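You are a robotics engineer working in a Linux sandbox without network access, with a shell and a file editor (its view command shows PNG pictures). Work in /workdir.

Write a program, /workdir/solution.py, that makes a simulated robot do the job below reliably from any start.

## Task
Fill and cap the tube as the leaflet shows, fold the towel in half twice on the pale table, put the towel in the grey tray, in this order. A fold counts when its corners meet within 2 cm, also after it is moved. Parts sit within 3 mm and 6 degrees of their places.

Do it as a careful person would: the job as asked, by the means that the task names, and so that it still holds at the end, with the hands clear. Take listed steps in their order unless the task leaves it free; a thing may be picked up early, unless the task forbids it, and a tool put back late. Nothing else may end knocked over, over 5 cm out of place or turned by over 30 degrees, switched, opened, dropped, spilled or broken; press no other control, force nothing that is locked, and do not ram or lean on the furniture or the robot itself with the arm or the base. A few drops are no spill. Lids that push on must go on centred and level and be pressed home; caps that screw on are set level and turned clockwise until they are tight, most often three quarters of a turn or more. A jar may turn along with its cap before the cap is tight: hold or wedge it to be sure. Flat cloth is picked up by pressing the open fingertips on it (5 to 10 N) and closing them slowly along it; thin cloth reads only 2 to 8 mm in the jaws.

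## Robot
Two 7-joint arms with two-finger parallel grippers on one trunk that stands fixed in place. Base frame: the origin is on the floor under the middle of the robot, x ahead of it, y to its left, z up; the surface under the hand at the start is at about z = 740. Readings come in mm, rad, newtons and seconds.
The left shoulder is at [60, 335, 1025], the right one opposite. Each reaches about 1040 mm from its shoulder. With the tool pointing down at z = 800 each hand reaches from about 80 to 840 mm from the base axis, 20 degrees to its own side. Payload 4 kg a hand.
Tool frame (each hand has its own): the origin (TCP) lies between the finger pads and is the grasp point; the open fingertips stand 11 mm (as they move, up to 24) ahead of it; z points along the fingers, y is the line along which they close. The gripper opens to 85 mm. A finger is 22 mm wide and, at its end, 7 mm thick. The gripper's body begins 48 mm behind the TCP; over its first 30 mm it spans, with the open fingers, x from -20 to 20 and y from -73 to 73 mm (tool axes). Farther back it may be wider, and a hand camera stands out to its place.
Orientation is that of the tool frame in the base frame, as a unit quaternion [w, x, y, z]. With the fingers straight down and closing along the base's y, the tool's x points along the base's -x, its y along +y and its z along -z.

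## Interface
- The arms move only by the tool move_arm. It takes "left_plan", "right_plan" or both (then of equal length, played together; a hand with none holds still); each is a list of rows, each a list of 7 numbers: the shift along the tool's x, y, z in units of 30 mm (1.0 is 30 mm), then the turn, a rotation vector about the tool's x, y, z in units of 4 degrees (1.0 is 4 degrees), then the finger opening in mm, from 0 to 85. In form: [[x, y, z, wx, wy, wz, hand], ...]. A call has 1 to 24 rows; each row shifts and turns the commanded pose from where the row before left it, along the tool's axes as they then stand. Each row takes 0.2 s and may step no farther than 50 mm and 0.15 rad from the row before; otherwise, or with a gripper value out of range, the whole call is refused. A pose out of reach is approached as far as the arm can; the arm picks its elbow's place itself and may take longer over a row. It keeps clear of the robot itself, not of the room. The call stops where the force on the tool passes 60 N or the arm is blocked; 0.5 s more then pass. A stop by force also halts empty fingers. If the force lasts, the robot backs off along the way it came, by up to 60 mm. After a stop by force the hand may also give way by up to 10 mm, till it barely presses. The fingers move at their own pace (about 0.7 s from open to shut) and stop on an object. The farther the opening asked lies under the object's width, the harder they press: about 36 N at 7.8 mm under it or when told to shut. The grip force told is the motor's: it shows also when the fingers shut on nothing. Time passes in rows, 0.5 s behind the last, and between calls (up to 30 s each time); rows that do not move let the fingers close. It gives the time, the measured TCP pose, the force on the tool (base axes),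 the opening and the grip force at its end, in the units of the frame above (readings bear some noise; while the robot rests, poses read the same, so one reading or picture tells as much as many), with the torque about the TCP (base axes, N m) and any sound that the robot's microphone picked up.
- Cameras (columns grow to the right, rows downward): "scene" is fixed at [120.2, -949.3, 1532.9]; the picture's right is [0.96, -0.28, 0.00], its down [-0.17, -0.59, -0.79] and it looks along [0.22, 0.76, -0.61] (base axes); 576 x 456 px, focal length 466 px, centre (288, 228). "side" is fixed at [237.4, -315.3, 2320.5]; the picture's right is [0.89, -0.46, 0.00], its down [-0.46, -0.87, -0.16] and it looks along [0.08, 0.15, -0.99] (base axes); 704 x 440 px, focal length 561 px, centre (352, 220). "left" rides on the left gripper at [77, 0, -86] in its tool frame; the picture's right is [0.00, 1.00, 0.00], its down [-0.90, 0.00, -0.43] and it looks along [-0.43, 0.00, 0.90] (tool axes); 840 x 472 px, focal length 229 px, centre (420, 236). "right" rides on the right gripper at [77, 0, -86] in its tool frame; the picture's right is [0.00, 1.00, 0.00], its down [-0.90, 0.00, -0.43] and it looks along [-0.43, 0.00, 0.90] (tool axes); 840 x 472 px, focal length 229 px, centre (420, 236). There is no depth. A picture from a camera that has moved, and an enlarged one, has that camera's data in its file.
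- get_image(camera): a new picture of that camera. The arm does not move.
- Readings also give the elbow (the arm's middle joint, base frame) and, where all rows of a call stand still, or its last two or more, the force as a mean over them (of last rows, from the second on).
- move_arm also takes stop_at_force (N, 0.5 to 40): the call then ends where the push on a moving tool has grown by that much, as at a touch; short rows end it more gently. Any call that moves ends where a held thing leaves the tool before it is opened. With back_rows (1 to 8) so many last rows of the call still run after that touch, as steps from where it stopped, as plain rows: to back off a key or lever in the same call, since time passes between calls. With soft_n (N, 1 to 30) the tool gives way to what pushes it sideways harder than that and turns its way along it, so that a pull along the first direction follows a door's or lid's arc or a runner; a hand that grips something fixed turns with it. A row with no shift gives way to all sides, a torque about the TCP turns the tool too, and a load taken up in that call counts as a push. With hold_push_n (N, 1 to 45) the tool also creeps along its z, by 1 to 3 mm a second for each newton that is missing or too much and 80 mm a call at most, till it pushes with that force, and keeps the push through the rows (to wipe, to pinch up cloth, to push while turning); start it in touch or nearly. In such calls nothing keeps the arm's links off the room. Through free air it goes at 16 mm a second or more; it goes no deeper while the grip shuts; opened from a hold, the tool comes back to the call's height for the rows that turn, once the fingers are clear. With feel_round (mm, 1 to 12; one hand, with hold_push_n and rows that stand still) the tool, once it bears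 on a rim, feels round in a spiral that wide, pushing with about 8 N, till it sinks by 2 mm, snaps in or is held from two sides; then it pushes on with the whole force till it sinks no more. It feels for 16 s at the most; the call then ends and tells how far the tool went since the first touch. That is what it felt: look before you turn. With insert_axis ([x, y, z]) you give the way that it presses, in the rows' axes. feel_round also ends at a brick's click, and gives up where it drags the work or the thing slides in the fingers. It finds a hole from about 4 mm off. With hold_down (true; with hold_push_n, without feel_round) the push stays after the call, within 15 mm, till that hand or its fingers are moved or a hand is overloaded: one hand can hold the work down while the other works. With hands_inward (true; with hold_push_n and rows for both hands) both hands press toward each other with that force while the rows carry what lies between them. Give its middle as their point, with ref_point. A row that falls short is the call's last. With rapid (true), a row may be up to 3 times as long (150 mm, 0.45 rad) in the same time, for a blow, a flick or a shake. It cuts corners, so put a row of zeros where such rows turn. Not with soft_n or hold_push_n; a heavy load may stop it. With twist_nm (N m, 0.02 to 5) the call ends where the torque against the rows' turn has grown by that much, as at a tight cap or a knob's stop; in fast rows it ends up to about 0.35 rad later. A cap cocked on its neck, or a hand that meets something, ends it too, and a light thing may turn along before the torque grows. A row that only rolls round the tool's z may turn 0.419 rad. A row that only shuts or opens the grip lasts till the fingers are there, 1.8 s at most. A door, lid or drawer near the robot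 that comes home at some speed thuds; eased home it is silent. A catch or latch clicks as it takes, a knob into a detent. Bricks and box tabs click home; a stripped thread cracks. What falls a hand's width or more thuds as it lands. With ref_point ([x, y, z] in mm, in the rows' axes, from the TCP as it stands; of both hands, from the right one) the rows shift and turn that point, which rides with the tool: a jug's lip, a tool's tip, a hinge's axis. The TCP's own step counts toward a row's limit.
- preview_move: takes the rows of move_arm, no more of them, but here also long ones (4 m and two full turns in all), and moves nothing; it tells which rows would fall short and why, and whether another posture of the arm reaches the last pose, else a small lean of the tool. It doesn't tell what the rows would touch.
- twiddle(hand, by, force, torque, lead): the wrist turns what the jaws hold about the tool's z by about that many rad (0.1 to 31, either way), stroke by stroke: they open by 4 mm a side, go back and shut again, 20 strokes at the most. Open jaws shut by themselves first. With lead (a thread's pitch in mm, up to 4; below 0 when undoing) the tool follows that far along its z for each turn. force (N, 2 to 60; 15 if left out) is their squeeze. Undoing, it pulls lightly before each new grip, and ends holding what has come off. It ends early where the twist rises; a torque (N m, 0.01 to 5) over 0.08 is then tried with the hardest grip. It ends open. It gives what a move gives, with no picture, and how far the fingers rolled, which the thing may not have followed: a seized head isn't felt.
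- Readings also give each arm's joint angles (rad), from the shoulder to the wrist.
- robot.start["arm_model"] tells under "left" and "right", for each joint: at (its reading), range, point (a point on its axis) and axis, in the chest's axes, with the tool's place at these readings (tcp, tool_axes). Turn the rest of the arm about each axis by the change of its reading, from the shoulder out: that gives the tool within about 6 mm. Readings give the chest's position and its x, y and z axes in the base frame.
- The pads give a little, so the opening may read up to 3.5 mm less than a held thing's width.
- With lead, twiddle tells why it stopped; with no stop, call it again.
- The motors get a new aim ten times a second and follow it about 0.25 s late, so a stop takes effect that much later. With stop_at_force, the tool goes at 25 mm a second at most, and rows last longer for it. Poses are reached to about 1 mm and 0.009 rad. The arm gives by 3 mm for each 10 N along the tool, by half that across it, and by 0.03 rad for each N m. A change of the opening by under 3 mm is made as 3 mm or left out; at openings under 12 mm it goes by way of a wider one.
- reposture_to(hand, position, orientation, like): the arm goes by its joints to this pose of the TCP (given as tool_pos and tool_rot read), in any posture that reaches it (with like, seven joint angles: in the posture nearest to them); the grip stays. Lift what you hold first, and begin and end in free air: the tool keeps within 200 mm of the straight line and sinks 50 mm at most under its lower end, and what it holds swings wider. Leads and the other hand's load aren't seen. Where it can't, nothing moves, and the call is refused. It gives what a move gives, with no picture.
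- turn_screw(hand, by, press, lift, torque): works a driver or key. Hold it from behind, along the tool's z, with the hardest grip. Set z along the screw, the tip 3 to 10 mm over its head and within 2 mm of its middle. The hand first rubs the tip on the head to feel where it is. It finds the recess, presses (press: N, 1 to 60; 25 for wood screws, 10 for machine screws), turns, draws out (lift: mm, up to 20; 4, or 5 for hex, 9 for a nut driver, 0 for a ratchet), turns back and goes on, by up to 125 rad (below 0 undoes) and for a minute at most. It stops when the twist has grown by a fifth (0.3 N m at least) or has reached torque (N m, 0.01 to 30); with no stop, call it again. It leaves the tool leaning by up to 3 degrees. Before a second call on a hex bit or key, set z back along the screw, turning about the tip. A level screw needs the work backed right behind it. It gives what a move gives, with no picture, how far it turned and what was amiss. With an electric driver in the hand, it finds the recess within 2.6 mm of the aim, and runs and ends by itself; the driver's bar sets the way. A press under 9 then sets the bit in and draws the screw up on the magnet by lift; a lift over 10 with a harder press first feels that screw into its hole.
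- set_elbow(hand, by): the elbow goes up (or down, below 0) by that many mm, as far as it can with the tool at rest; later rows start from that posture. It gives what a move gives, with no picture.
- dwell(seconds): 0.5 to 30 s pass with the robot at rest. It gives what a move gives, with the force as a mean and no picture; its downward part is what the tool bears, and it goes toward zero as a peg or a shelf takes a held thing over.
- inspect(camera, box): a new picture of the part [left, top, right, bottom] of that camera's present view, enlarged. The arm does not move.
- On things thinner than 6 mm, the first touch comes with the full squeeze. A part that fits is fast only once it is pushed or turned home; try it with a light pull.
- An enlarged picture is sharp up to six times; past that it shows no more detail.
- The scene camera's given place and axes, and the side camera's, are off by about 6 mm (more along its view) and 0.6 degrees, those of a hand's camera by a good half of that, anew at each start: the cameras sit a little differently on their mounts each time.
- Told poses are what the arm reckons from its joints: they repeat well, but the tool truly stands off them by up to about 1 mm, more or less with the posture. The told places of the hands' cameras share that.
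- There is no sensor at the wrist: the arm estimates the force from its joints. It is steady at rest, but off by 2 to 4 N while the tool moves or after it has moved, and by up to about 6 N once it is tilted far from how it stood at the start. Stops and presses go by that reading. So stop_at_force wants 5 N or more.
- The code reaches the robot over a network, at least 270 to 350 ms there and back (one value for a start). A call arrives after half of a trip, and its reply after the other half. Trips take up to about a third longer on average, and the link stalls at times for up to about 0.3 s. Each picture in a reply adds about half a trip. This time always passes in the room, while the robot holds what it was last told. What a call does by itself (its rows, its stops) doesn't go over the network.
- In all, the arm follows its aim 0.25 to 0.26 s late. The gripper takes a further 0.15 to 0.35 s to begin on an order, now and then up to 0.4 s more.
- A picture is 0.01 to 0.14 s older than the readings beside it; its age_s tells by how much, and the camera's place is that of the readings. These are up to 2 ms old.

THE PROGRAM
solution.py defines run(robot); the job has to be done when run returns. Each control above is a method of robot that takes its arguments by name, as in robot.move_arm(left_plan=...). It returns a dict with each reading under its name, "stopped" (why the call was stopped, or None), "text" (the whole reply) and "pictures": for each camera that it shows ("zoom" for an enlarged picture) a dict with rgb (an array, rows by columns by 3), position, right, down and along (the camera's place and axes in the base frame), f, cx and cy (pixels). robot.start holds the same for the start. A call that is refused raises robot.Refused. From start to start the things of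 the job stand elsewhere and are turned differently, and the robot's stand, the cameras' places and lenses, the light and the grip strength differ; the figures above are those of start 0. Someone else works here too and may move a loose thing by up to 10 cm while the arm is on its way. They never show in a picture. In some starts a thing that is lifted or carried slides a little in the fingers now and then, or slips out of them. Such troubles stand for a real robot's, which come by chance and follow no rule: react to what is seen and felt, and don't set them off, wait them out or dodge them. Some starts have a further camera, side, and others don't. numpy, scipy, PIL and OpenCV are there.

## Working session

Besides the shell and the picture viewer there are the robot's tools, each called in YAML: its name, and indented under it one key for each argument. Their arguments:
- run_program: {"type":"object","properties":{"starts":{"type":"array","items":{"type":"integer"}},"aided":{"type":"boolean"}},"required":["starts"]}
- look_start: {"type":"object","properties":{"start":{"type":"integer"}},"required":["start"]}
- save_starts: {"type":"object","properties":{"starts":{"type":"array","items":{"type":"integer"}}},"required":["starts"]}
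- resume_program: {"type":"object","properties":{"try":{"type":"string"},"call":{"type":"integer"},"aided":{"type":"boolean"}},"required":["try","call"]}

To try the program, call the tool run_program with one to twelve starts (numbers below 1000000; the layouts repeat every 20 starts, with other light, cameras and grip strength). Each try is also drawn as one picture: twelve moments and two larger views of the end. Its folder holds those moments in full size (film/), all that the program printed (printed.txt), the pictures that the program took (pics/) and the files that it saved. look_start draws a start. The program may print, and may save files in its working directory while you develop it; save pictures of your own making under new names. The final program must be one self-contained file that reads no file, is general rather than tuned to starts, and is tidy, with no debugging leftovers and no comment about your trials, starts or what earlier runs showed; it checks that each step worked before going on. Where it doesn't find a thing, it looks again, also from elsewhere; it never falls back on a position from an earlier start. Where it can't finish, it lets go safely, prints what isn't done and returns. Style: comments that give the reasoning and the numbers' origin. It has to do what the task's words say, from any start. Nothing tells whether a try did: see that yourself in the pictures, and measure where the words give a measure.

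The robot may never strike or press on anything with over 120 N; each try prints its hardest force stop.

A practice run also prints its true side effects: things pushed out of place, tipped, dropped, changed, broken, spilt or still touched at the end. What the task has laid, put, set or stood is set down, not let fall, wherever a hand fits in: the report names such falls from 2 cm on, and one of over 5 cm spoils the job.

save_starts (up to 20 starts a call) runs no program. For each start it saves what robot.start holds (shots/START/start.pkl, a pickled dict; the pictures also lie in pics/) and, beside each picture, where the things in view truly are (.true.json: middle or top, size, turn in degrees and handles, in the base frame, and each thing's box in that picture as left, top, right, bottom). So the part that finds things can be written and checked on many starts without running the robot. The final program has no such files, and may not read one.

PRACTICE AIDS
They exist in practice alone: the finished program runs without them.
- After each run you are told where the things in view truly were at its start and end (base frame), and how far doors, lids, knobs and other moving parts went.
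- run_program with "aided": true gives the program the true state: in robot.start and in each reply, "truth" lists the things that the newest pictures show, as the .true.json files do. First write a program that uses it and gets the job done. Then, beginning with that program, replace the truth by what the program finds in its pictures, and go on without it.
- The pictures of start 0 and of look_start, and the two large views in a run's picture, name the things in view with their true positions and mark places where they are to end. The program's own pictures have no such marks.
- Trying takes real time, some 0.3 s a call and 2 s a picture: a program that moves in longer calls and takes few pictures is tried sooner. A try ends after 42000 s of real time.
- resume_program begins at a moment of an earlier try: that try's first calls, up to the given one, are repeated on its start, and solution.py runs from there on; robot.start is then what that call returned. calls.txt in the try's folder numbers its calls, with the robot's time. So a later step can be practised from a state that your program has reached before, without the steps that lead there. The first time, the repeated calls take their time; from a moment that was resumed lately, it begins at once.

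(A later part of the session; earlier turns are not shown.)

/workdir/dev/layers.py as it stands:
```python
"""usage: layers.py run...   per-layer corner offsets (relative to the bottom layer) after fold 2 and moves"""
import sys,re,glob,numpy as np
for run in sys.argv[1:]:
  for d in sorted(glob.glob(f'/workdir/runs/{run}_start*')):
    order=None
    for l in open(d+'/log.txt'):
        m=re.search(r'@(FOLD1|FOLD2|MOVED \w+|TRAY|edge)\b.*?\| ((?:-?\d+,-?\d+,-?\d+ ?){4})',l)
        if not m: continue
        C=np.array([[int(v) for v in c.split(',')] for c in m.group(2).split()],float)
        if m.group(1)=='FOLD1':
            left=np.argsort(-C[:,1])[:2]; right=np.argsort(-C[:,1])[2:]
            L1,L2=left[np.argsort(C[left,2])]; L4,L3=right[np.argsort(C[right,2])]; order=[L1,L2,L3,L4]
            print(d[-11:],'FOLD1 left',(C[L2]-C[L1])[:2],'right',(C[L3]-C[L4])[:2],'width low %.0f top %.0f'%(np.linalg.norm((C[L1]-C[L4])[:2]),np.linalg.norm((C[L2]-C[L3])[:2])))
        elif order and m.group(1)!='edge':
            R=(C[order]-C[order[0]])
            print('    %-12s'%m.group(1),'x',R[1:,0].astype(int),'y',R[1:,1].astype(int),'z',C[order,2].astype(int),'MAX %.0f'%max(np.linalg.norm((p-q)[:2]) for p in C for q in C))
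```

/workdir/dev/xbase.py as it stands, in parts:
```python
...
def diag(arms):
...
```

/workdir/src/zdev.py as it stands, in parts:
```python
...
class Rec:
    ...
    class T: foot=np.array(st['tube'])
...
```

```bash
cd /workdir && for s in 121 123 127 129 130 132 137; do echo == $s; grep -E "@heap|tailend|@taut|@sheet|@pinched|@FOLD|amiss|AMISS|@landed" runs/044_start$s/log.txt | cut -c1-150; done
```

```text
== 121
#41 t72 @heap False None <274,-239 a86 r66/83 C> <447,-310 a60 r8/89> <402,-65 a119 r63/67> <337,-72 a145 r8/8> <301,-92 a103 r72/8> <276,-154 a157 r8
#47 t91 @pinched right | 273,-147,1 350,-103,1 354,-79,21 453,-312,10 | r 443,-295,-3 w4.4/31
#54 t111 tailend [ 417.6 -155. ] 232.6
#61 t132 @pinched left | 467,-170,4 420,-160,5 465,-449,17 399,-429,225 | l 374,-179,2 w4.4/30
#64 t143 @taut 446.2 [-0.1, 3.3, -0.7] | 387,-119,120 392,24,286 384,-295,207 411,-427,350
#75 t172 tailend [ 413.9 -127.2] 259.9
#82 t196 @pinched left | 397,-133,19 427,-131,4 497,-431,21 391,-439,224 | l 474,-215,3 w4.4/30
#85 t208 @taut 448.8 [-0.1, 0.9, -0.4] | 413,-43,231 385,20,218 478,-392,136 397,-464,355
#97 t241 tailend [ 364.1 -164. ] 223.4
#103 t255 @pinched left | 362,-170,0 363,-178,-2 431,-357,30 411,-431,225 | l 361,-183,2 w4.4/30
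#106 t265 @taut 387.7 [-0.6, 2.1, 0.4] | 403,14,334 387,3,99 287,-394,148 410,-372,354
#110 t274 @sheet 1 [550.3   2.5] <553,11 a93 r163/166 C> | 380,16,105 553,12,1 419,-374,0 385,-355,124
#120 t296 @heap False [405.  102.5] <211,-393 a36 r8/8> <236,-404 a24 r88/8> <328,-411 a91 r96/102 C> <534,-7 a92 r280/358 C> <265,17 a89 r393/279 C> 
#130 t326 @pinched left right | 271,4,0 537,-18,0 411,-359,0 215,-393,0 | l 279,3,1 w4.4/31 r 520,-17,1 w4.4/31
#137 t341 @landed <319,31 a88 r218/266 C> <329,-243 a90 r244/289 C> | 581,23,193 580,-243,193 329,-244,0 322,32,0
#140 t346 @landed <319,32 a87 r161/99 C> <329,-243 a89 r242/134 C> | 415,31,68 423,-236,68 329,-244,0 322,32,0
#145 t357 @FOLD1 | 319,37,15 320,-234,10 324,-245,0 315,32,0
#168 t415 @pinched left right | 319,17,12 324,-230,33 327,-229,2 316,11,0 | l 341,-229,3 w6.8/20 r 528,-224,4 w6.8/31
#178 t430 @FOLD2 | 319,23,5 316,30,10 319,11,23 317,18,0 MAX 19
#193 t464 @pinched right | 323,16,26 321,24,33 328,10,44 322,13,6 | r 340,-29,5 w18.0/30
== 123
#25 t47 @heap False None <343,-136 a79 r78/76 C> <532,-231 a52 r98/115> <489,28 a120 r74/92> <430,22 a143 r61/71> <403,-1 a140 r79/34> | 365,-63,0 446
#31 t66 @pinched right | 365,-63,0 446,-25,1 437,15,27 524,-220,29 | r 520,-214,-3 w2.9/38
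#38 t86 tailend [ 429.3 -166. ] 261.1
#44 t100 @pinched left | 421,-316,0 368,-175,12 512,-497,19 401,-481,238 | l 370,-188,-1 w4.8/38
#47 t111 @taut 448.4 [0.2, 2.6, 0.0] | 392,-166,133 405,-26,350 427,-408,156 407,-482,369
#58 t140 tailend [ 381.8 -171.1] 256.2
#65 t158 tailend [ 374.2 -131.1] 296.5
#75 t181 @heap False [ 374.2 -131.1] <314,-460 a91 r68/83 C> <521,-308 a72 r65/90 C> <460,-296 a127 r30/63> <369,-124 a82 r117/68 C> <315,-340 a155 r8
#80 t197 @pinched right | 393,-328,0 373,-132,17 458,-440,4 520,-312,0 | r 380,-145,-3 w3.6/38
#86 t213 tailend [ 381.4 -174.1] 253.0
#93 t232 tailend [ 413.8 -201. ] 227.0
#99 t248 @pinched left | 389,-362,34 391,-481,228 483,-227,11 430,-239,1 | l 472,-241,2 w4.0/38
#102 t257 @taut 392.7 [0.4, 3.7, -0.7] | 420,-310,172 390,-434,357 419,-18,343 415,-28,93
#106 t265 @sheet -1 [304.  -38.3] <314,-15 a89 r194/156 C> | 474,-308,0 460,-414,126 489,-13,110 316,-15,0
#115 t283 @heap False [405.   61.7] <550,-414 a79 r72/8> <658,-432 a9 r124/90> <591,-10 a89 r292/422 C> <318,-41 a89 r344/287 C> | 482,-298,0 660,-427
#124 t306 @pinched left right | 481,-296,0 657,-425,9 594,-22,10 321,-55,0 | l 336,-54,1 w4.0/39 r 578,-23,0 w4.0/39
#131 t322 @landed <331,-20 a90 r216/243 C> <322,-288 a88 r248/290 C> | 331,-18,1 322,-293,2 578,-287,204 580,-14,193
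#134 t327 @landed <330,-19 a91 r166/96 C> <322,-290 a88 r260/135 C> | 331,-18,1 321,-293,2 415,-288,80 427,-15,68
#139 t338 @FOLD1 | 324,-20,0 323,-296,2 321,-286,6 321,-14,6
#158 t381 @pinched left right | 320,-41,0 324,-278,1 320,-279,31 318,-35,6 | l 338,-279,1 w6.5/32 r 523,-273,1 w12.7/35
#168 t397 @FOLD2 | 322,-42,0 322,-32,22 319,-17,10 320,-36,5 MAX 25
#183 t432 @pinched right | 337,-42,4 343,-34,65 319,-26,28 330,-37,11 | r 342,-75,5 w16.3/33
== 127
#25 t49 @heap False None <412,-224 a83 r72/70 C> <620,-210 a65 r256/100> <476,-4 a117 r117/66> <393,-82 a129 r8/120> <385,-134 a162 r59/8> <381,-171 a
#30 t66 @pinched right | 382,-133,0 436,-62,0 434,-35,16 621,-211,10 | r 602,-201,-3 w4.3/35
#37 t87 tailend [464.2 -87. ] 249.7
#43 t101 @pinched left | 373,-103,0 436,-116,-1 468,-419,6 397,-374,226 | l 456,-101,0 w4.3/35
#46 t113 @taut 448.4 [-0.4, 2.9, -1.0] | 408,10,267 426,66,254 476,-352,134 386,-404,357
#57 t142 tailend [462.8 -98. ] 238.7
#63 t156 @pinched left | 368,-142,0 461,-125,1 484,-416,7 386,-388,228 | l 375,-154,0 w4.7/22
#66 t165 @taut 373.8 [-0.9, 1.2, 0.4] | 403,62,337 412,57,96 422,-384,129 412,-309,358
#70 t173 @sheet 1 [580.  53.] <580,65 a93 r150/173 C> | 408,69,108 581,64,0 545,-368,32 416,-288,129
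#80 t197 @heap False [405. 153.] <279,-284 a42 r60/8> <326,-369 a85 r209/111 C> <513,-386 a89 r128/198 C> <563,58 a91 r283/347 C> <289,70 a90 r417/283
#90 t226 @pinched left right | 293,57,-1 559,45,0 520,-336,43 247,-349,2 | l 306,56,1 w2.8/26 r 549,44,3 w4.0/35
#99 t242 @pinched left | 306,77,0 560,45,30 519,-336,40 245,-336,0 | l 323,76,0 w4.3/35
#106 t256 @landed <314,78 a89 r217/257 C> <305,-198 a92 r248/275 C> | 580,79,195 580,-187,191 311,-197,0 316,80,0
#109 t262 @landed <315,81 a89 r172/97 C> <308,-198 a90 r259/135 C> | 408,77,69 401,-188,66 311,-197,0 316,80,0
#114 t273 @FOLD1 | 309,85,10 305,-185,14 308,-196,0 312,79,0
#132 t317 @pinched left right | 308,65,10 312,-180,39 313,-179,4 310,60,0 | l 328,-180,4 w5.9/35 r 509,-182,1 w12.7/32
#142 t332 @FOLD2 | 309,68,5 310,89,5 312,68,22 312,63,0 MAX 26
#148 t348 @AMISS the towel does not lie folded edge on edge | 309,68,5 310,89,5 312,68,22 312,63,0
#152 t352 @heap True [310.6  86.9] <296,-65 a87 r243/166 C> <529,-66 a94 r142/244 C> <535,72 a97 r228/145 C> <305,92 a89 r164/238 C> | 309,68,5 310,89
#158 t370 @pinched right | 305,67,5 305,87,3 335,68,11 308,62,0 | r 352,62,13 w4.0/27
#165 t387 tailend [ 355.5 -121. ] 215.4
#172 t408 @pinched left | 374,-126,-1 442,-133,5 396,-386,187 350,-283,35 | l 355,-125,1 w4.0/35
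#175 t419 @taut 446.3 [-1.0, 3.5, -1.2] | 386,81,225 393,-6,266 423,-383,333 345,-267,136
#187 t452 tailend [488.6 -87.4] 249.6
#193 t465 @pinched left | 470,-82,1 428,-111,6 391,-388,190 433,-456,4 | l 362,-137,3 w5.9/22
== 129
#25 t49 @heap False None <371,-134 a57 r8/92> <564,-193 a69 r68/102> <504,37 a118 r63/83> <407,13 a109 r70/8> <378,-50 a160 r91/8> | 376,-45,0 455,-1,
#30 t63 @pinched right | 376,-45,0 455,-1,0 455,26,14 567,-197,-1 | r 555,-182,-3 w4.3/44
#37 t84 tailend [418.2 -56.3] 293.7
#44 t107 @pinched left | 463,-235,-1 343,-106,9 460,-455,7 397,-391,212 | l 478,-223,5 w3.1/43
#47 t116 @taut 372.8 [1.0, 5.1, 0.9] | 412,79,331 383,50,74 533,-337,150 387,-345,343
#51 t125 @sheet -1 [304.   38.7] <291,78 a85 r237/196 C> | 479,86,112 300,76,8 467,-271,0 457,-325,112
#60 t144 @heap False [405.  138.7] <549,-367 a88 r86/58 C> <643,-331 a29 r243/8> <570,93 a97 r276/447 C> <301,59 a89 r385/271 C> | 575,95,1 302,60,8 4
#71 t167 @heap False [405.  138.7] <548,-366 a90 r85/66 C> <644,-331 a30 r230/8> <570,93 a97 r274/450 C> <301,59 a89 r383/272 C> | 575,95,1 302,60,8 4
#76 t181 @pinched right | 550,109,1 308,60,20 460,-267,0 649,-334,0 | r 324,44,1 w4.0/43
#82 t196 tailend [408.3 -84. ] 266.8
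#89 t216 tailend [437.5 -99.2] 250.1
#95 t229 @pinched left | 454,-309,9 389,-396,227 390,-123,0 435,-98,0 | l 363,-150,0 w4.8/26
#98 t240 @taut 411.0 [0.6, 4.4, 0.6] | 470,-357,107 420,-357,354 424,37,310 414,61,150
#102 t249 @sheet 1 [580.   38.7] None | 605,-340,13 424,-338,124 428,46,74 464,71,1
#113 t278 tailend [335.6 -61. ] 290.8
#121 t294 @heap False [335.6 -61. ] <280,-288 a119 r8/97> <316,-358 a92 r145/75 C> <477,-355 a84 r8/8> <484,-322 a153 r8/8> <521,-267 a76 r59/72 C> <5
#126 t306 @pinched right | 486,-323,0 527,-262,0 495,-101,0 371,-98,-1 | r 345,-87,2 w7.9/43
#132 t322 tailend [ 395.7 -140. ] 210.8
#139 t342 tailend [ 402.4 -161. ] 189.1
#145 t356 @pinched left | 395,-165,0 469,-197,2 412,-392,66 417,-395,174 | l 399,-175,1 w4.0/43
#148 t365 @taut 401.0 [1.1, 5.0, 1.2] | 406,44,336 414,-13,107 415,-213,339 406,-333,327
#152 t374 @sheet -1 [304.   38.7] None | 476,50,105 344,-20,1 492,-196,95 475,-316,92
#163 t404 tailend [ 373.7 -111.1] 238.8
#169 t421 @pinched left | 403,-135,46 362,-185,0 439,-406,60 425,-411,165 | l 466,-168,3 w4.3/43
#172 t430 @taut 385.7 [-0.3, 5.5, 2.4] | 386,39,253 399,41,196 423,-232,277 406,-309,331
#176 t438 @sheet -1 [304.   38.7] None | 443,44,29 423,56,0 497,-230,16 479,-295,94
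== 130
#26 t49 @heap False None <295,-144 a85 r76/80 C> <519,-212 a66 r161/111> <458,23 a89 r8/92> <406,3 a64 r8/8> <378,14 a79 r59/62> <345,-11 a116 r71/58>
#32 t69 @pinched right | 319,-77,0 394,-23,0 404,2,0 520,-212,11 | r 509,-200,-3 w4.8/20
#39 t89 tailend [ 374.5 -162.4] 246.4
#45 t102 @pinched left | 380,-178,0 397,-234,0 416,-467,4 400,-453,223 | l 382,-193,0 w4.8/20
#48 t110 @taut 382.1 [-0.2, 3.3, 1.3] | 404,-7,337 402,-8,97 364,-451,130 411,-390,353
#52 t120 @sheet 1 [580. -19.] <581,2 a92 r173/184 C> | 407,-4,107 581,3,0 466,-411,0 416,-371,122
#62 t142 @heap False [405.  81.] <288,-348 a162 r8/368> <310,-438 a63 r8/88> <452,-415 a95 r169/62 C> <566,-10 a92 r287/280 C> <289,-9 a90 r478/282 C>
#73 t174 @pinched left right | 294,-22,0 559,-22,-1 455,-413,0 284,-361,45 | l 307,-23,2 w3.2/19 r 549,-22,2 w4.4/20
#84 t203 @pinched left | 306,-6,0 560,-21,30 456,-412,0 273,-368,39 | l 321,-8,1 w5.3/21
#91 t218 @landed <333,4 a90 r218/232 C> <311,-270 a91 r250/291 C> | 581,5,190 581,-261,193 317,-272,0 335,4,0
#94 t224 @landed <333,4 a90 r168/88 C> <314,-270 a90 r268/154 C> | 428,-3,65 406,-265,66 316,-272,0 335,4,0
#99 t234 @FOLD1 | 329,5,11 314,-260,15 314,-271,0 331,4,0
#118 t278 @pinched left right | 326,-15,11 318,-255,34 318,-255,3 328,-16,0 | l 333,-256,3 w6.8/21 r 518,-266,1 w13.9/20
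#128 t294 @FOLD2 | 328,-13,6 332,6,6 329,-11,24 330,-15,0 MAX 21
#143 t328 @pinched right | 336,-16,11 325,-2,23 344,-13,60 340,-16,2 | r 346,-52,4 w18.9/21
#156 t363 @AMISS the towel does not lie folded edge on edge | 277,-444,10 286,-426,10 283,-443,23 279,-448,4
#162 t375 @heap True [ 286.8 -426.1] <250,-577 a83 r252/172 C> <495,-599 a91 r149/252 C> <511,-458 a95 r226/148 C> <277,-422 a92 r164/241 C> | 277,-44
#167 t387 @pinched right | 284,-443,13 292,-426,8 304,-442,17 285,-448,4 | r 322,-458,16 w4.1/20
#173 t404 tailend [ 432.1 -162.4] 245.3
#180 t422 @pinched left | 414,-161,2 465,-185,4 404,-453,185 308,-470,4 | l 346,-210,3 w4.8/20
#183 t434 @taut 449.3 [0.1, 3.1, 1.0] | 410,13,249 410,-91,239 428,-458,330 340,-360,121
#194 t466 tailend [ 450.7 -140. ] 268.2
== 132
#28 t52 @heap False None <411,-272 a54 r165/110> <410,-52 a119 r68/76> <310,-16 a129 r63/8> <216,-166 a64 r8/8> | 241,-95,0 325,-60,1 322,-26,34 414,-
#33 t63 @pinched right | 241,-95,0 325,-60,1 322,-26,34 415,-271,11 | r 400,-250,-3 w4.4/31
#40 t82 tailend [ 413.1 -171.1] 229.7
#47 t101 tailend [ 407.5 -159.2] 239.2
#54 t123 @pinched left | 424,-159,5 425,-168,0 506,-493,12 387,-448,222 | l 513,-212,5 w4.7/32
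#57 t134 @taut 449.3 [-1.2, 3.2, -0.7] | 409,-53,251 389,13,223 516,-395,158 395,-482,354
#69 t166 tailend [ 430.6 -160. ] 239.9
#81 t192 @heap False [ 430.6 -160. ] <440,-410 a118 r8/97> <518,-310 a38 r65/157> <443,-159 a104 r78/118 C> | 451,-165,44 385,-193,0 443,-413,0 522,-3
#86 t204 @pinched right | 441,-160,17 408,-203,1 448,-404,0 525,-309,0 | r 423,-182,8 w12.7/28
#92 t220 tailend [ 390.7 -288.1] 111.5
#101 t240 @heap True [ 405.  -370.9] <459,-351 a85 r80/97 C> <530,-167 a109 r96/67 C> <518,-80 a134 r8/100> <468,-29 a104 r8/61> <438,-39 a116 r8/16> 
#106 t251 @pinched right | 472,-25,12 425,-98,8 474,-282,0 459,-297,0 | r 422,-316,4 w7.5/24
#115 t270 @pinched right | 472,-25,12 424,-98,8 475,-282,0 462,-295,0 | r 416,-311,3 w0.0/2
#122 t287 @pinched right | 472,-25,12 422,-97,7 470,-285,0 454,-299,0 | r 418,-310,5 w4.4/31
#129 t306 tailend [ 419.8 -238. ] 162.6
#136 t326 tailend [ 384.6 -234. ] 165.5
#142 t339 @pinched left | 394,-375,0 461,-269,0 422,-352,28 354,-436,163 | l 459,-273,1 w3.9/31
#145 t351 @taut 450.3 [-1.5, 3.7, -0.4] | 457,-150,169 405,2,339 384,-277,235 367,-501,287
#156 t380 tailend [ 415.6 -189. ] 211.0
#162 t394 @pinched left | 476,-361,2 401,-192,0 384,-345,32 356,-481,159 | l 407,-208,1 w4.4/31
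#165 t405 @taut 449.2 [-0.4, 2.1, 0.5] | 429,-144,156 405,5,337 369,-385,143 422,-518,293
#176 t435 tailend [ 400.6 -128.2] 272.5
#184 t451 @heap False [ 400.6 -128.2] <326,-383 a76 r75/117 C> <474,-381 a93 r8/132> <508,-240 a108 r8/156> <392,-120 a83 r170/74 C> | 435,-336,0 392,
#190 t469 @pinched right | 435,-336,0 397,-128,27 419,-383,0 458,-348,21 | r 401,-142,0 w3.1/31
== 137
#27 t50 @heap False None <416,-134 a73 r71/94 C> <633,-115 a72 r67/100 C> <483,84 a116 r78/69> <401,8 a111 r8/8> <395,-47 a163 r92/8> | 391,-44,0 440,
#32 t65 @pinched right | 391,-44,0 440,29,0 442,53,10 627,-114,9 | r 611,-104,-3 w4.5/37
#39 t87 tailend [411.8 -26. ] 286.7
#46 t105 @pinched left | 461,-195,0 344,-59,13 484,-404,11 397,-352,219 | l 473,-187,5 w5.1/38
#49 t114 @taut 377.4 [-1.5, 4.8, -0.8] | 405,64,330 373,87,95 537,-269,157 384,-312,349
#53 t122 @sheet -1 [304.   76.5] <296,106 a85 r208/144 C> | 476,66,100 305,103,11 467,-241,0 454,-293,119
#62 t140 @heap False [405.  176.5] <399,-291 a133 r181/88> <567,-322 a81 r87/158 C> <629,-276 a358 r8/8> <587,110 a95 r217/455 C> <316,87 a92 r308/276
#71 t167 @pinched left right | 589,98,0 339,76,29 461,-233,0 630,-313,6 | l 332,75,2 w3.5/37 r 572,97,0 w4.0/37
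#78 t183 @landed <316,95 a92 r213/252 C> <323,-180 a89 r253/288 C> | 580,-172,193 579,79,222 316,96,0 323,-180,0
#81 t189 @landed <316,95 a92 r167/89 C> <322,-179 a88 r264/143 C> | 419,-174,69 409,78,98 316,96,0 323,-180,0
#86 t200 @FOLD1 | 312,-173,8 312,100,5 312,96,0 315,-179,0
#104 t246 @pinched left right | 316,-165,36 310,79,5 310,76,0 318,-162,2 | l 334,-163,3 w6.1/37 r 522,-156,1 w11.5/32
#114 t261 @FOLD2 | 312,98,7 311,80,5 311,76,0 313,79,26 MAX 22
#124 t282 @AMISS the corners lie 21 mm apart | 312,98,7 311,80,5 311,76,0 313,79,26
#129 t292 @heap True [313.1  96.9] <305,-56 a83 r249/168 C> <543,-44 a87 r110/246 C> <541,90 a89 r238/151 C> <308,97 a90 r165/235 C> | 312,98,7 311,80
#134 t303 @pinched right | 319,90,11 318,74,6 318,70,0 328,67,20 | r 359,72,10 w2.9/31
#141 t322 tailend [435.8 -35.3] 278.0
#148 t341 tailend [474.1 -45. ] 269.1
#155 t360 tailend [458.2 -52. ] 259.8
#165 t379 @heap False [458.2 -52. ] <324,-336 a68 r69/101> <380,-354 a139 r8/63> <506,-280 a113 r254/106> <459,-42 a82 r95/267 C> | 379,-119,0 443,-15
#170 t392 @pinched right | 377,-119,0 444,-155,0 380,-324,4 450,-165,39 | r 446,-67,-3 w7.7/23
#176 t408 tailend [ 434.3 -124. ] 189.2
#183 t427 tailend [ 450.2 -105.2] 207.8
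#190 t445 tailend [ 384.  -100.2] 212.2
#196 t460 @pinched left | 365,-362,148 390,-362,142 398,-100,0 366,-175,0 | l 478,-165,1 w5.6/23
```

```bash
cd /workdir && cat > dev/bites.py <<'EOF'
import sys,re,glob,numpy as np
rows=[]
for run in sys.argv[1:]:
  for d in sorted(glob.glob(f'/workdir/runs/{run}_start*')):
    order=None; st={}; edges=[]; opening={'036':50}.get(run,58)
    for l in open(d+'/log.txt'):
        b=re.search(r' bite ([\d.-]+) ([\d.]+)',l)
        if b: opening=float(b.group(2))+10
        m=re.search(r'@(FOLD1|FOLD2|edge|lifted|down|pinched)\b(.*?)\| ((?:-?\d+,-?\d+,-?\d+ ?){4})(.*)',l)
        if not m: continue
        C=np.array([[int(v) for v in c.split(',')] for c in m.group(3).split()],float); k=m.group(1)
        if k=='FOLD1':
            left=np.argsort(-C[:,1])[:2]; right=np.argsort(-C[:,1])[2:]
            L1,L2=left[np.argsort(C[left,2])]; L4,L3=right[np.argsort(C[right,2])]; order=[L1,L2,L3,L4]; st={}; edges=[]
        if order is None: continue
        C=C[order]; st[k]=C
        if k=='edge': edges.append(C)
        if k=='pinched': st['pre']=edges[-1] if edges else st['FOLD1']
        h=re.search(r'l (-?\d+),(-?\d+),(-?\d+) w([\d.]+)/(\d+) r (-?\d+),(-?\d+),(-?\d+) w([\d.]+)',m.group(4))
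        if h: st[k+'h']=np.array([float(v) for v in h.groups()])
        if k=='FOLD2' and 'downh' in st and 'pinchedh' in st:
            F=st['pre']; D=st['down']; H=st['downh']; P=st['pinchedh']
            f=P[1]+2.5+opening/2
            row=[F[2,1]-F[3,1],F[1,1]-F[0,1],f-F[2,1],f-F[3,1],F[0,1]-st['pinched'][0,1],F[1,1]-st['pinched'][1,1],D[2,2]-H[2],D[3,2]-H[2],H[3],H[1]-D[0,1],C[2,1]-H[1],C[3,1]-H[1],C[2,1]-C[3,1],C[1,1]-C[0,1],C[3,2]]
            rows.append(row); print('%-13s'%d[14:],' '.join('%5.0f'%v for v in row)); order=None
n='r l b3 b4 dr1 dr2 L3z L4z wl T-L1 L3-T L4-T L3-L4 L2-L1 top'.split()
print(' '*13,' '.join('%5s'%s for s in n))
R=np.array(rows); R=R[(R[:,6]>0)&(R[:,7]<20)]; c={k:R[:,i] for i,k in enumerate(n)}
def reg(y,xs):
    A=np.c_[np.ones(len(R)),*[c[x] for x in xs]]; b,*_=np.linalg.lstsq(A,c[y],rcond=None); e=c[y]-A@b
    se=np.sqrt(np.diag(np.linalg.inv(A.T@A))*e.var()*len(R)/(len(R)-A.shape[1]))
    print(y,'~',' '.join('%s %.2f(%.2f)'%t for t in zip(['1']+xs,b,se)),'sd %.1f'%e.std())
for y in ('L3z','L3-L4','L3-T','L4-T'):
    reg(y,['b3','b4']); reg(y,['b3','b4','T-L1']); 
    if y!='L3z': reg(y,['L3z','b4','T-L1'])
EOF
python dev/bites.py 036 037 038 042 043 044; awk '/def second_fold/{p=1} p{print} /@FOLD2/{if(p)exit}' dev/g_towel_v036.py | grep -E "bite|free|way in|poses\("
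```

```text
036_start64      20     9    22    42    20    19    16    -2     7   -27    39    34     5    12    19
036_start65      21    13    26    48    18    18    20     0     7   -32    39    39     0    12    19
036_start68      15    12    32    46    18    18    26    -2     7   -31    43    35     8    11    20
036_start69      20    14    22    42    18    19    16    -1     6   -27    41    37     4    13    27
036_start70      18     8    28    46    14    15    16    -2     6   -31    43    39     4     8    25
036_start72      26     9    20    46    18    18    14    -1     6   -32    42    36     6     9    22
037_start74      14     7    32    46    22    22    30     1     6   -52    57    41    16     8    23
037_start75      14    10    32    46    22    23    27    -1     7   -42    54    38    16     9    23
037_start77      17     8    32    50    23    22    27     1     7   -37    47    37    10     9    23
037_start78      16     9    34    50    21    22    29     0     7   -41    52    39    13     9    23
037_start80      11     5    36    48    18    15   -17     0     4   -41    -8    34   -42     4    12
037_start81      18     7    30    48    24    24    29     1     6   -42    56    39    17     6    22
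037_start82      14     5    32    46    23    23    32     0     6   -51    57    40    17     5    23
038_start64      20     7    30    50    21    20    15    -1     7   -20    34    34     0    10    25
038_start66      10     7    36    46    22    25    32    -2     7   -31    55    37    18     4    26
038_start69      15    10    34    48    21    22    26     0     7   -29    47    34    13     9    26
038_start74      15     6    32    46    21    20    25    -1     6   -37    42    35     7     7    23
038_start76      14     9    36    50    18    18    25     0     6   -22    40    34     6    10    26
038_start79      14     8    36    50    21    22    32     1     7   -24    48    37    11     8    21
038_start80      14     5    32    46    20    20    26     1     6   -25    45    41     4     6    22
038_start80      12     1    34    46    21    22    31     1     6   -29    56    42    14     0    18
038_start82      21     8    26    48    19    18    21     0     6   -30    44    38     6     9    27
038_start88      11     1    36    46    25    24    33     0     6   -41    58    41    17     3    21
042_start61      14    -4    34    48    23    21    31     0     6   -45    58    42    16    -2    22
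042_start65       8    -1    44    52    19    19    33     3     8   -38    53    34    19    -1    26
042_start71      22    10    28    50    18    17    18     2     6   -34    39    40    -1    12    22
042_start72      12    -1    40    52    16    16    34    28     5   -39    53    32    21    -1    18
042_start73      10    -5    40    50    21    21    34     1     7   -47    55    36    19    -4    27
042_start75      11    -6    36    48    23    23    34     0     6   -48    59    41    18    -5    22
042_start77      15   -10    36    50    23    22    32     2     6   -43    52    38    14    -7    25
042_start78      15     5    36    50    22    21    28     1     6   -34    46    36    10     7    25
042_start80       9    -6    40    48    20    20    33     0     7   -44    57    42    15    -6    21
043_start100     10     7    44    54    23    26    32     1     6   -38    54    33    21     4    26
043_start102     16     9    32    48    24    23    30     9     6   -36    54    35    19    10    18
043_start104     11     6    38    48    21    22    31    -1     7   -46    56    38    18     4    24
043_start106     15     7    40    56    16    17    34     1     6   -42    55    39    16     6    26
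043_start108     14     7    36    50    23    24    31    -2     7   -46    54    39    15     6    22
043_start109      6     3    44    50    21    24    32    -2     7   -42    56    33    23     0    28
043_start114     15     9    34    50    22    22    31     1     6   -46    57    40    17     7    22
043_start115     12     9    38    50    21    21    33     4     7   -38    50    37    13    10    18
043_start116     14     8    38    52    19    20    35     2     7   -39    55    37    18     7    22
043_start117      9     4    40    50    20    21    34     1     7   -46    54    36    18     3    23
043_start117     15     8    40    54    21    27    32    -4     7   -51    55    37    18     3    27
043_start118     11     9    38    48    19    22    33     2     7   -42    52    37    15     7    26
043_start119     14     9    36    50    22    24    30     1     7   -39    51    35    16     8    27
044_start121     11     5    34    45    21    20    30     0     7   -45    57    38    19     5    23
044_start122     13     8    31    44    24    23    29     0     7   -39    49    37    12     8    25
044_start123     10     6    36    46    21    21    30     0     6   -32    57    42    15     6    22
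044_start125     12     8    35    47    17    17    28     0     6   -32    41    33     8     9    27
044_start127     11     6    35    46    19    20    35     0     6   -33    59    38    21     5    22
044_start130     11     1    34    45    20    20    31     0     7   -37    58    41    17     2    24
044_start131      9     3    35    44    21    21    31    -1     6   -42    53    37    16     3    24
044_start134     11     6    35    46    20    20    31     0     6   -38    58    41    17     5    22
044_start137      6     4    39    45    20    21    32    -2     6   -37    58    39    19     4    26
044_start139     13     3    33    46    24    22    28     0     7   -38    50    37    13     5    22
                  r     l    b3    b4   dr1   dr2   L3z   L4z    wl  T-L1  L3-T  L4-T L3-L4 L2-L1   top
L3z ~ 1 12.48(7.38) b3 1.07(0.10) b4 -0.43(0.18) sd 2.8
L3z ~ 1 8.61(6.48) b3 0.93(0.09) b4 -0.41(0.16) T-L1 -0.21(0.05) sd 2.4
L3-L4 ~ 1 9.30(9.89) b3 1.07(0.13) b4 -0.68(0.25) sd 3.7
L3-L4 ~ 1 3.25(8.13) b3 0.85(0.12) b4 -0.65(0.20) T-L1 -0.33(0.06) sd 3.0
L3-L4 ~ 1 -5.67(7.13) L3z 0.81(0.09) b4 -0.22(0.16) T-L1 -0.18(0.06) sd 2.7
L3-T ~ 1 57.97(12.69) b3 1.11(0.17) b4 -0.94(0.32) sd 4.8
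L3-T ~ 1 49.36(9.76) b3 0.80(0.14) b4 -0.90(0.24) T-L1 -0.46(0.08) sd 3.6
L3-T ~ 1 42.17(7.49) L3z 0.88(0.10) b4 -0.56(0.17) T-L1 -0.28(0.07) sd 2.9
L4-T ~ 1 48.67(6.58) b3 0.04(0.09) b4 -0.26(0.16) sd 2.5
L4-T ~ 1 46.11(6.22) b3 -0.05(0.09) b4 -0.25(0.15) T-L1 -0.14(0.05) sd 2.3
L4-T ~ 1 47.83(5.99) L3z 0.07(0.08) b4 -0.33(0.13) T-L1 -0.10(0.05) sd 2.3
        opening, bite, inset = 53, 43, INSET + 3
        free, half = SHORT - 40, SHORT / 2 - 13  # the bend takes up 26 mm
        def poses(edge, back, height, lean=0):
        grips = dict(zip(HANDS, poses(held, opening / 2 - bite, 0, 4)))
        self.both([poses(held, -45, 45), poses(held, half - free + 5, free - half + 3)], 15)
        for way in (((half + 5, free - half), (95, 70)), ((65, 42), (41, 32))):
            self.both([poses(lying, *point) for point in way], 15)
```

```bash
cd /workdir && for v in 036 037 038 042 043; do echo == $v; awk '/def first_fold/{p=1} p{print} /@FOLD1/{if(p)exit}' dev/g_towel_v$v.py | grep -E "shift|span|NARROW" ; done; python dev/layers.py 043 | grep -E "FOLD1"; python dev/layers.py 038 | grep FOLD1;  python dev/layers.py 037 | grep FOLD1; grep -h -E "corners \[" runs/044_*/log.txt | cut -c1-200
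```

```text
== 036
        half, free, span = LONG / 2, LONG - BITE + 5, max(self.span(), 240)  # free is what hangs from the fingertips
        def poses(hem, back, height, lean=0, shift=0):
            return [tips_at(middle - back * left_of(across) + (side * span / 2 + shift) * across, height,
        self.both([poses(hem, half - 5, half - 35, shift=3), poses(hem, 96, 70, shift=10)], 15)
        # In the second fold the inner layers will stand out by about 20 mm in all; a shift of
        self.both([poses(hem, 60, 32, shift=12), poses(hem, 37, 18, shift=12)], 15)
== 037
        half, free, span = LONG / 2, LONG - BITE + 5, max(self.span(), 240)  # free is what hangs from the fingertips
        def poses(hem, back, height, lean=0, shift=0):
            return [tips_at(middle - back * left_of(across) + (side * span / 2 + shift) * across, height,
        self.both([poses(hem, half - 8, half - 31, shift=2), poses(hem, 93, 73, shift=7)], 15)
        # In the second fold the inner layers will stand out by about 20 mm in all; a shift of
        self.both([poses(hem, 58, 35, shift=9), poses(hem, 36, 18, shift=9)], 15)
== 038
        half, free, span = LONG / 2, LONG - BITE + 5, max(self.span(), 240)  # free is what hangs from the fingertips
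        def poses(hem, back, height, lean=0, shift=0):
            return [tips_at(middle - back * left_of(across) + (side * span / 2 + shift) * across, height,
        # In the second fold the inner layers will stand out by about 17 mm in all, and a shift
        self.both([poses(hem, half - 8, half - 31, shift=2), poses(hem, 93, 73, shift=7)], 15)
        self.both([poses(hem, 58, 35, shift=9), poses(hem, 36, 17, shift=9)], 15)
== 042
        half, free, span = LONG / 2, LONG - BITE + 5, max(self.span(), 240)  # free is what hangs from the fingertips
        def poses(hem, back, height, lean=0, shifts=(0, 0)):
            return [tips_at(middle - back * left_of(across) + (side * span / 2 + shift) * across, height, heading(across) % 360 + turned,
                            lean * AHEAD) for side, turned, shift in zip((1, -1), (0, -360), shifts)]
        # In the second fold the inner layers will stand out by about 17 mm in all, and a shift
        shifts = np.array([9.0 - NARROW, 9.0])
        self.both([poses(hem, half - 8, half - 31, 0, shifts / 4), poses(hem, 93, 73, 0, 0.8 * shifts)], 15)
        self.both([poses(hem, 57, 35, 0, shifts), poses(hem, 35, 17, 0, shifts)], 15)
        self.both([poses(hem, 10, 17, -6, shifts), poses(hem, -18, 17, -8, shifts)], 10)
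== 043
        half, free, span = LONG / 2, LONG - BITE + 5, max(self.span(), 240)  # free is what hangs from the fingertips
        def poses(hem, back, height, lean=0, shift=0):
            return [tips_at(middle - back * left_of(across) + (side * span / 2 + shift) * across, height,
        # In the second fold the inner layers will stand out by about 17 mm in all, and a shift
        shift = 9
        self.both([poses(hem, half - 8, half - 31, 0, shift / 4), poses(hem, 93, 73, 0, 0.8 * shift)], 15)
        self.both([poses(hem, 57, 35, 0, shift), poses(hem, 35, 17, 0, shift)], 15)
        self.both([poses(hem, 10, 17, -6, shift), poses(hem, -18, 17, -8, shift)], 10)
43_start100 FOLD1 left [4. 7.] right [-7. 10.] width low 278 top 275
43_start102 FOLD1 left [5. 9.] right [ 0. 16.] width low 277 top 270
43_start102 FOLD1 left [6. 9.] right [-1. 12.] width low 275 top 272
43_start104 FOLD1 left [7. 6.] right [ 3. 11.] width low 276 top 271
43_start106 FOLD1 left [3. 7.] right [-7. 15.] width low 274 top 266
43_start108 FOLD1 left [4. 7.] right [-6. 14.] width low 277 top 270
43_start109 FOLD1 left [1. 7.] right [-2.  7.] width low 271 top 271
43_start109 FOLD1 left [0. 3.] right [-3.  6.] width low 276 top 273
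43_start114 FOLD1 left [3. 9.] right [ 2. 15.] width low 278 top 272
43_start114 FOLD1 left [4. 4.] right [ 4. 13.] width low 278 top 269
43_start115 FOLD1 left [3. 9.] right [-2. 12.] width low 276 top 273
43_start115 FOLD1 left [ 2. 12.] right [-9. 21.] width low 274 top 265
43_start116 FOLD1 left [0. 8.] right [ 0. 14.] width low 274 top 268
43_start117 FOLD1 left [4. 4.] right [-3.  9.] width low 274 top 269
43_start117 FOLD1 left [3. 8.] right [-7. 15.] width low 278 top 271
43_start118 FOLD1 left [3. 9.] right [ 0. 11.] width low 271 top 269
43_start118 FOLD1 left [4. 6.] right [-4. 20.] width low 278 top 264
43_start119 FOLD1 left [4. 9.] right [ 0. 14.] width low 275 top 270
43_start119 FOLD1 left [6. 5.] right [-3. 17.] width low 277 top 265
43_start119 FOLD1 left [0. 4.] right [ 1. 13.] width low 273 top 264
038_start64 FOLD1 left [5. 7.] right [-5. 20.] width low 278 top 265
038_start66 FOLD1 left [3. 7.] right [ 5. 10.] width low 273 top 270
038_start69 FOLD1 left [ 7. 10.] right [-2. 15.] width low 276 top 271
038_start69 FOLD1 left [4. 4.] right [ 0. 14.] width low 277 top 267
038_start73 FOLD1 left [ 8. -7.] right [ 4. 12.] width low 276 top 257
038_start74 FOLD1 left [5. 6.] right [ 1. 15.] width low 278 top 269
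038_start76 FOLD1 left [7. 9.] right [ 1. 14.] width low 275 top 270
038_start79 FOLD1 left [6. 8.] right [ 3. 14.] width low 276 top 270
038_start80 FOLD1 left [8. 5.] right [16. 14.] width low 274 top 265
038_start80 FOLD1 left [2. 1.] right [19. 12.] width low 275 top 264
038_start82 FOLD1 left [8. 8.] right [-2. 21.] width low 276 top 263
038_start88 FOLD1 left [1. 1.] right [ 0. 11.] width low 277 top 267
037_start71 FOLD1 left [68.  0.] right [51.  9.] width low 272 top 264
037_start74 FOLD1 left [3. 7.] right [-2. 14.] width low 277 top 270
037_start75 FOLD1 left [ 4. 10.] right [ 3. 14.] width low 276 top 272
037_start77 FOLD1 left [7. 8.] right [ 0. 17.] width low 279 top 270
037_start78 FOLD1 left [5. 9.] right [ 2. 16.] width low 277 top 270
037_start80 FOLD1 left [61.  5.] right [63. 11.] width low 276 top 270
037_start81 FOLD1 left [5. 7.] right [ 7. 18.] width low 278 top 267
037_start82 FOLD1 left [6. 5.] right [ 0. 14.] width low 277 top 268
037_start88 FOLD1 left [54.  7.] right [62. 15.] width low 280 top 272
#155 t376 corners [536.1  39.3] [315.1  39.6] [ 322.  -242.9] [ 548.4 -238.1] sides [221.  282.6 226.4 277.7] box [284.3 229.1] fill 95.8 creases 0
#184 t445 corners [537.   24.9] [316.7  26.9] [ 319.  -119.9] [ 538.  -110.9] sides [220.3 146.8 219.2 135.8] box [221.7 145. ] fill 96.2 creases 0
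#103 t225 corners [542.1  21.3] [320.1  37.7] [ 306.6 -248.9] [ 535.2 -260.1] sides [222.6 286.9 228.8 281.5] box [289.  230.9] fill 95.6 creases 0
#128 t281 corners [537.7  10.6] [314.4  10.4] [ 311.5 -134. ] [ 535.1 -128.9] sides [223.3 144.4 223.6 139.6] box [228.7 144.9] fill 95.8 creases 0
#150 t335 corners [ 511.1 -412.2] [ 287.6 -420. ] [ 291.5 -563.2] [ 513.6 -552.5] sides [223.6 143.3 222.3 140.3] box [227.4 147.1] fill 95.1 creases 0
#149 t356 corners [546.7 -12. ] [321.   -9.1] [ 317.9 -291.5] [ 542.7 -291.4] sides [225.7 282.5 224.8 279.4] box [285.6 227.6] fill 96.7 creases 0
#174 t412 corners [541.8 -26.6] [320.9 -18. ] [ 317.9 -166.3] [ 541.9 -160.6] sides [221.  148.4 224.1 134. ] box [228.9 146. ] fill 94.1 creases 0
#196 t468 corners [ 544.1 -445.5] [ 316.6 -436.2] [ 314.5 -588.4] [ 540.4 -580. ] sides [227.7 152.2 226.1 134.6] box [232.8 149. ] fill 93.6 creases 0
#93 t200 corners [545.4  64.2] [319.2  62.3] [ 321.2 -221. ] [ 549.4 -217. ] sides [226.2 283.3 228.2 281.2] box [287.  229.2] fill 96.9 creases 0
#118 t254 corners [538.1  59.3] [316.   27.5] [ 335.3 -113.7] [556.1 -73.5] sides [224.4 142.5 224.4 134.1] box [228.5 142.6] fill 95.0 creases 0
#140 t304 corners [ 548.3 -353.1] [ 323.5 -383. ] [ 341.5 -527.2] [ 564.4 -484.8] sides [226.8 145.3 226.9 132.7] box [233.5 144.5] fill 93.8 creases 0
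#122 t288 corners [534.   81.2] [305.5  88. ] [ 306.3 -193.2] [ 531.3 -201.4] sides [228.6 281.2 225.1 282.6] box [288.9 230.9] fill 95.4 creases 0
#148 t348 corners [532.   73.2] [307.9  90.4] [300.6 -63.9] [527.7 -64.1] sides [224.7 154.4 227.1 137.3] box [227.7 152.4] fill 95.0 creases 0
#108 t251 corners [554.9  -5.1] [328.3   7. ] [ 314.1 -271.2] [ 538.9 -289.3] sides [226.9 278.5 225.5 284.7] box [285.9 229.8] fill 96.7 creases 0
#134 t310 corners [552.9 -15. ] [331.    7.4] [ 314.1 -142.6] [ 543.2 -153.1] sides [223.  151.  229.4 138.4] box [232.3 149.4] fill 94.0 creases 0
#156 t363 corners [ 509.9 -455.4] [ 282.9 -422.5] [ 261.9 -575.6] [ 490.6 -594.6] sides [229.3 154.5 229.5 140.5] box [232.8 152.7] fill 95.3 creases 0
#92 t208 corners [543.3  38.5] [321.4  36.6] [ 324.6 -244.9] [ 549.2 -238.7] sides [222.  281.5 224.7 277.3] box [282.5 227.2] fill 97.1 creases 0
#117 t261 corners [542.8  22.7] [317.6  20.2] [ 320.8 -124.1] [ 544.1 -110. ] sides [225.3 144.4 223.8 132.7] box [227.7 143.3] fill 94.9 creases 0
#139 t314 corners [ 514.5 -450.1] [ 287.9 -447. ] [ 287.1 -591.6] [ 508.4 -583.3] sides [226.6 144.6 221.5 133.3] box [228. 145.] fill 94.0 creases 0
#109 t233 corners [486.5  50.1] [261.5  47.9] [ 267.3 -231.2] [ 494.1 -229. ] sides [225.  279.1 226.8 279.2] box [283.3 230. ] fill 96.3 creases 0
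#135 t294 corners [488.   35.3] [267.   47.4] [259. -99.] [ 484.7 -100. ] sides [221.4 146.6 225.7 135.4] box [228.3 145.8] fill 94.9 creases 0
#157 t348 corners [ 499.2 -423.6] [ 273.7 -418.9] [ 271.2 -568.7] [ 497.8 -559.8] sides [225.5 149.9 226.9 136.2] box [228.  149.1] fill 95.2 creases 0
#94 t216 corners [537.4 104.9] [310.5 101.7] [ 313.3 -178.6] [ 541.6 -174.7] sides [226.9 280.3 228.3 279.7] box [282.1 231.1] fill 97.7 creases 0
#120 t277 corners [534.9  89.9] [313.1  96.9] [309.9 -54.2] [535.1 -43.4] sides [221.9 151.1 225.5 133.3] box [230.9 148.9] fill 92.3 creases 0
#91 t193 corners [530.7  47.5] [307.   52.6] [ 305.9 -232.9] [ 531.4 -232.8] sides [223.8 285.5 225.5 280.3] box [286.3 229.1] fill 96.9 creases 0
#116 t245 corners [530.  36.] [306.6  33. ] [ 304.  -113.3] [ 530.1 -103.1] sides [223.4 146.3 226.4 139.1] box [230.3 145.6] fill 95.5 creases 0
#138 t299 corners [ 519.8 -450. ] [ 299.4 -390.5] [ 263.  -533.4] [ 487.9 -577.1] sides [228.2 147.4 229.1 131. ] box [231.9 145.6] fill 94.3 creases 0
```

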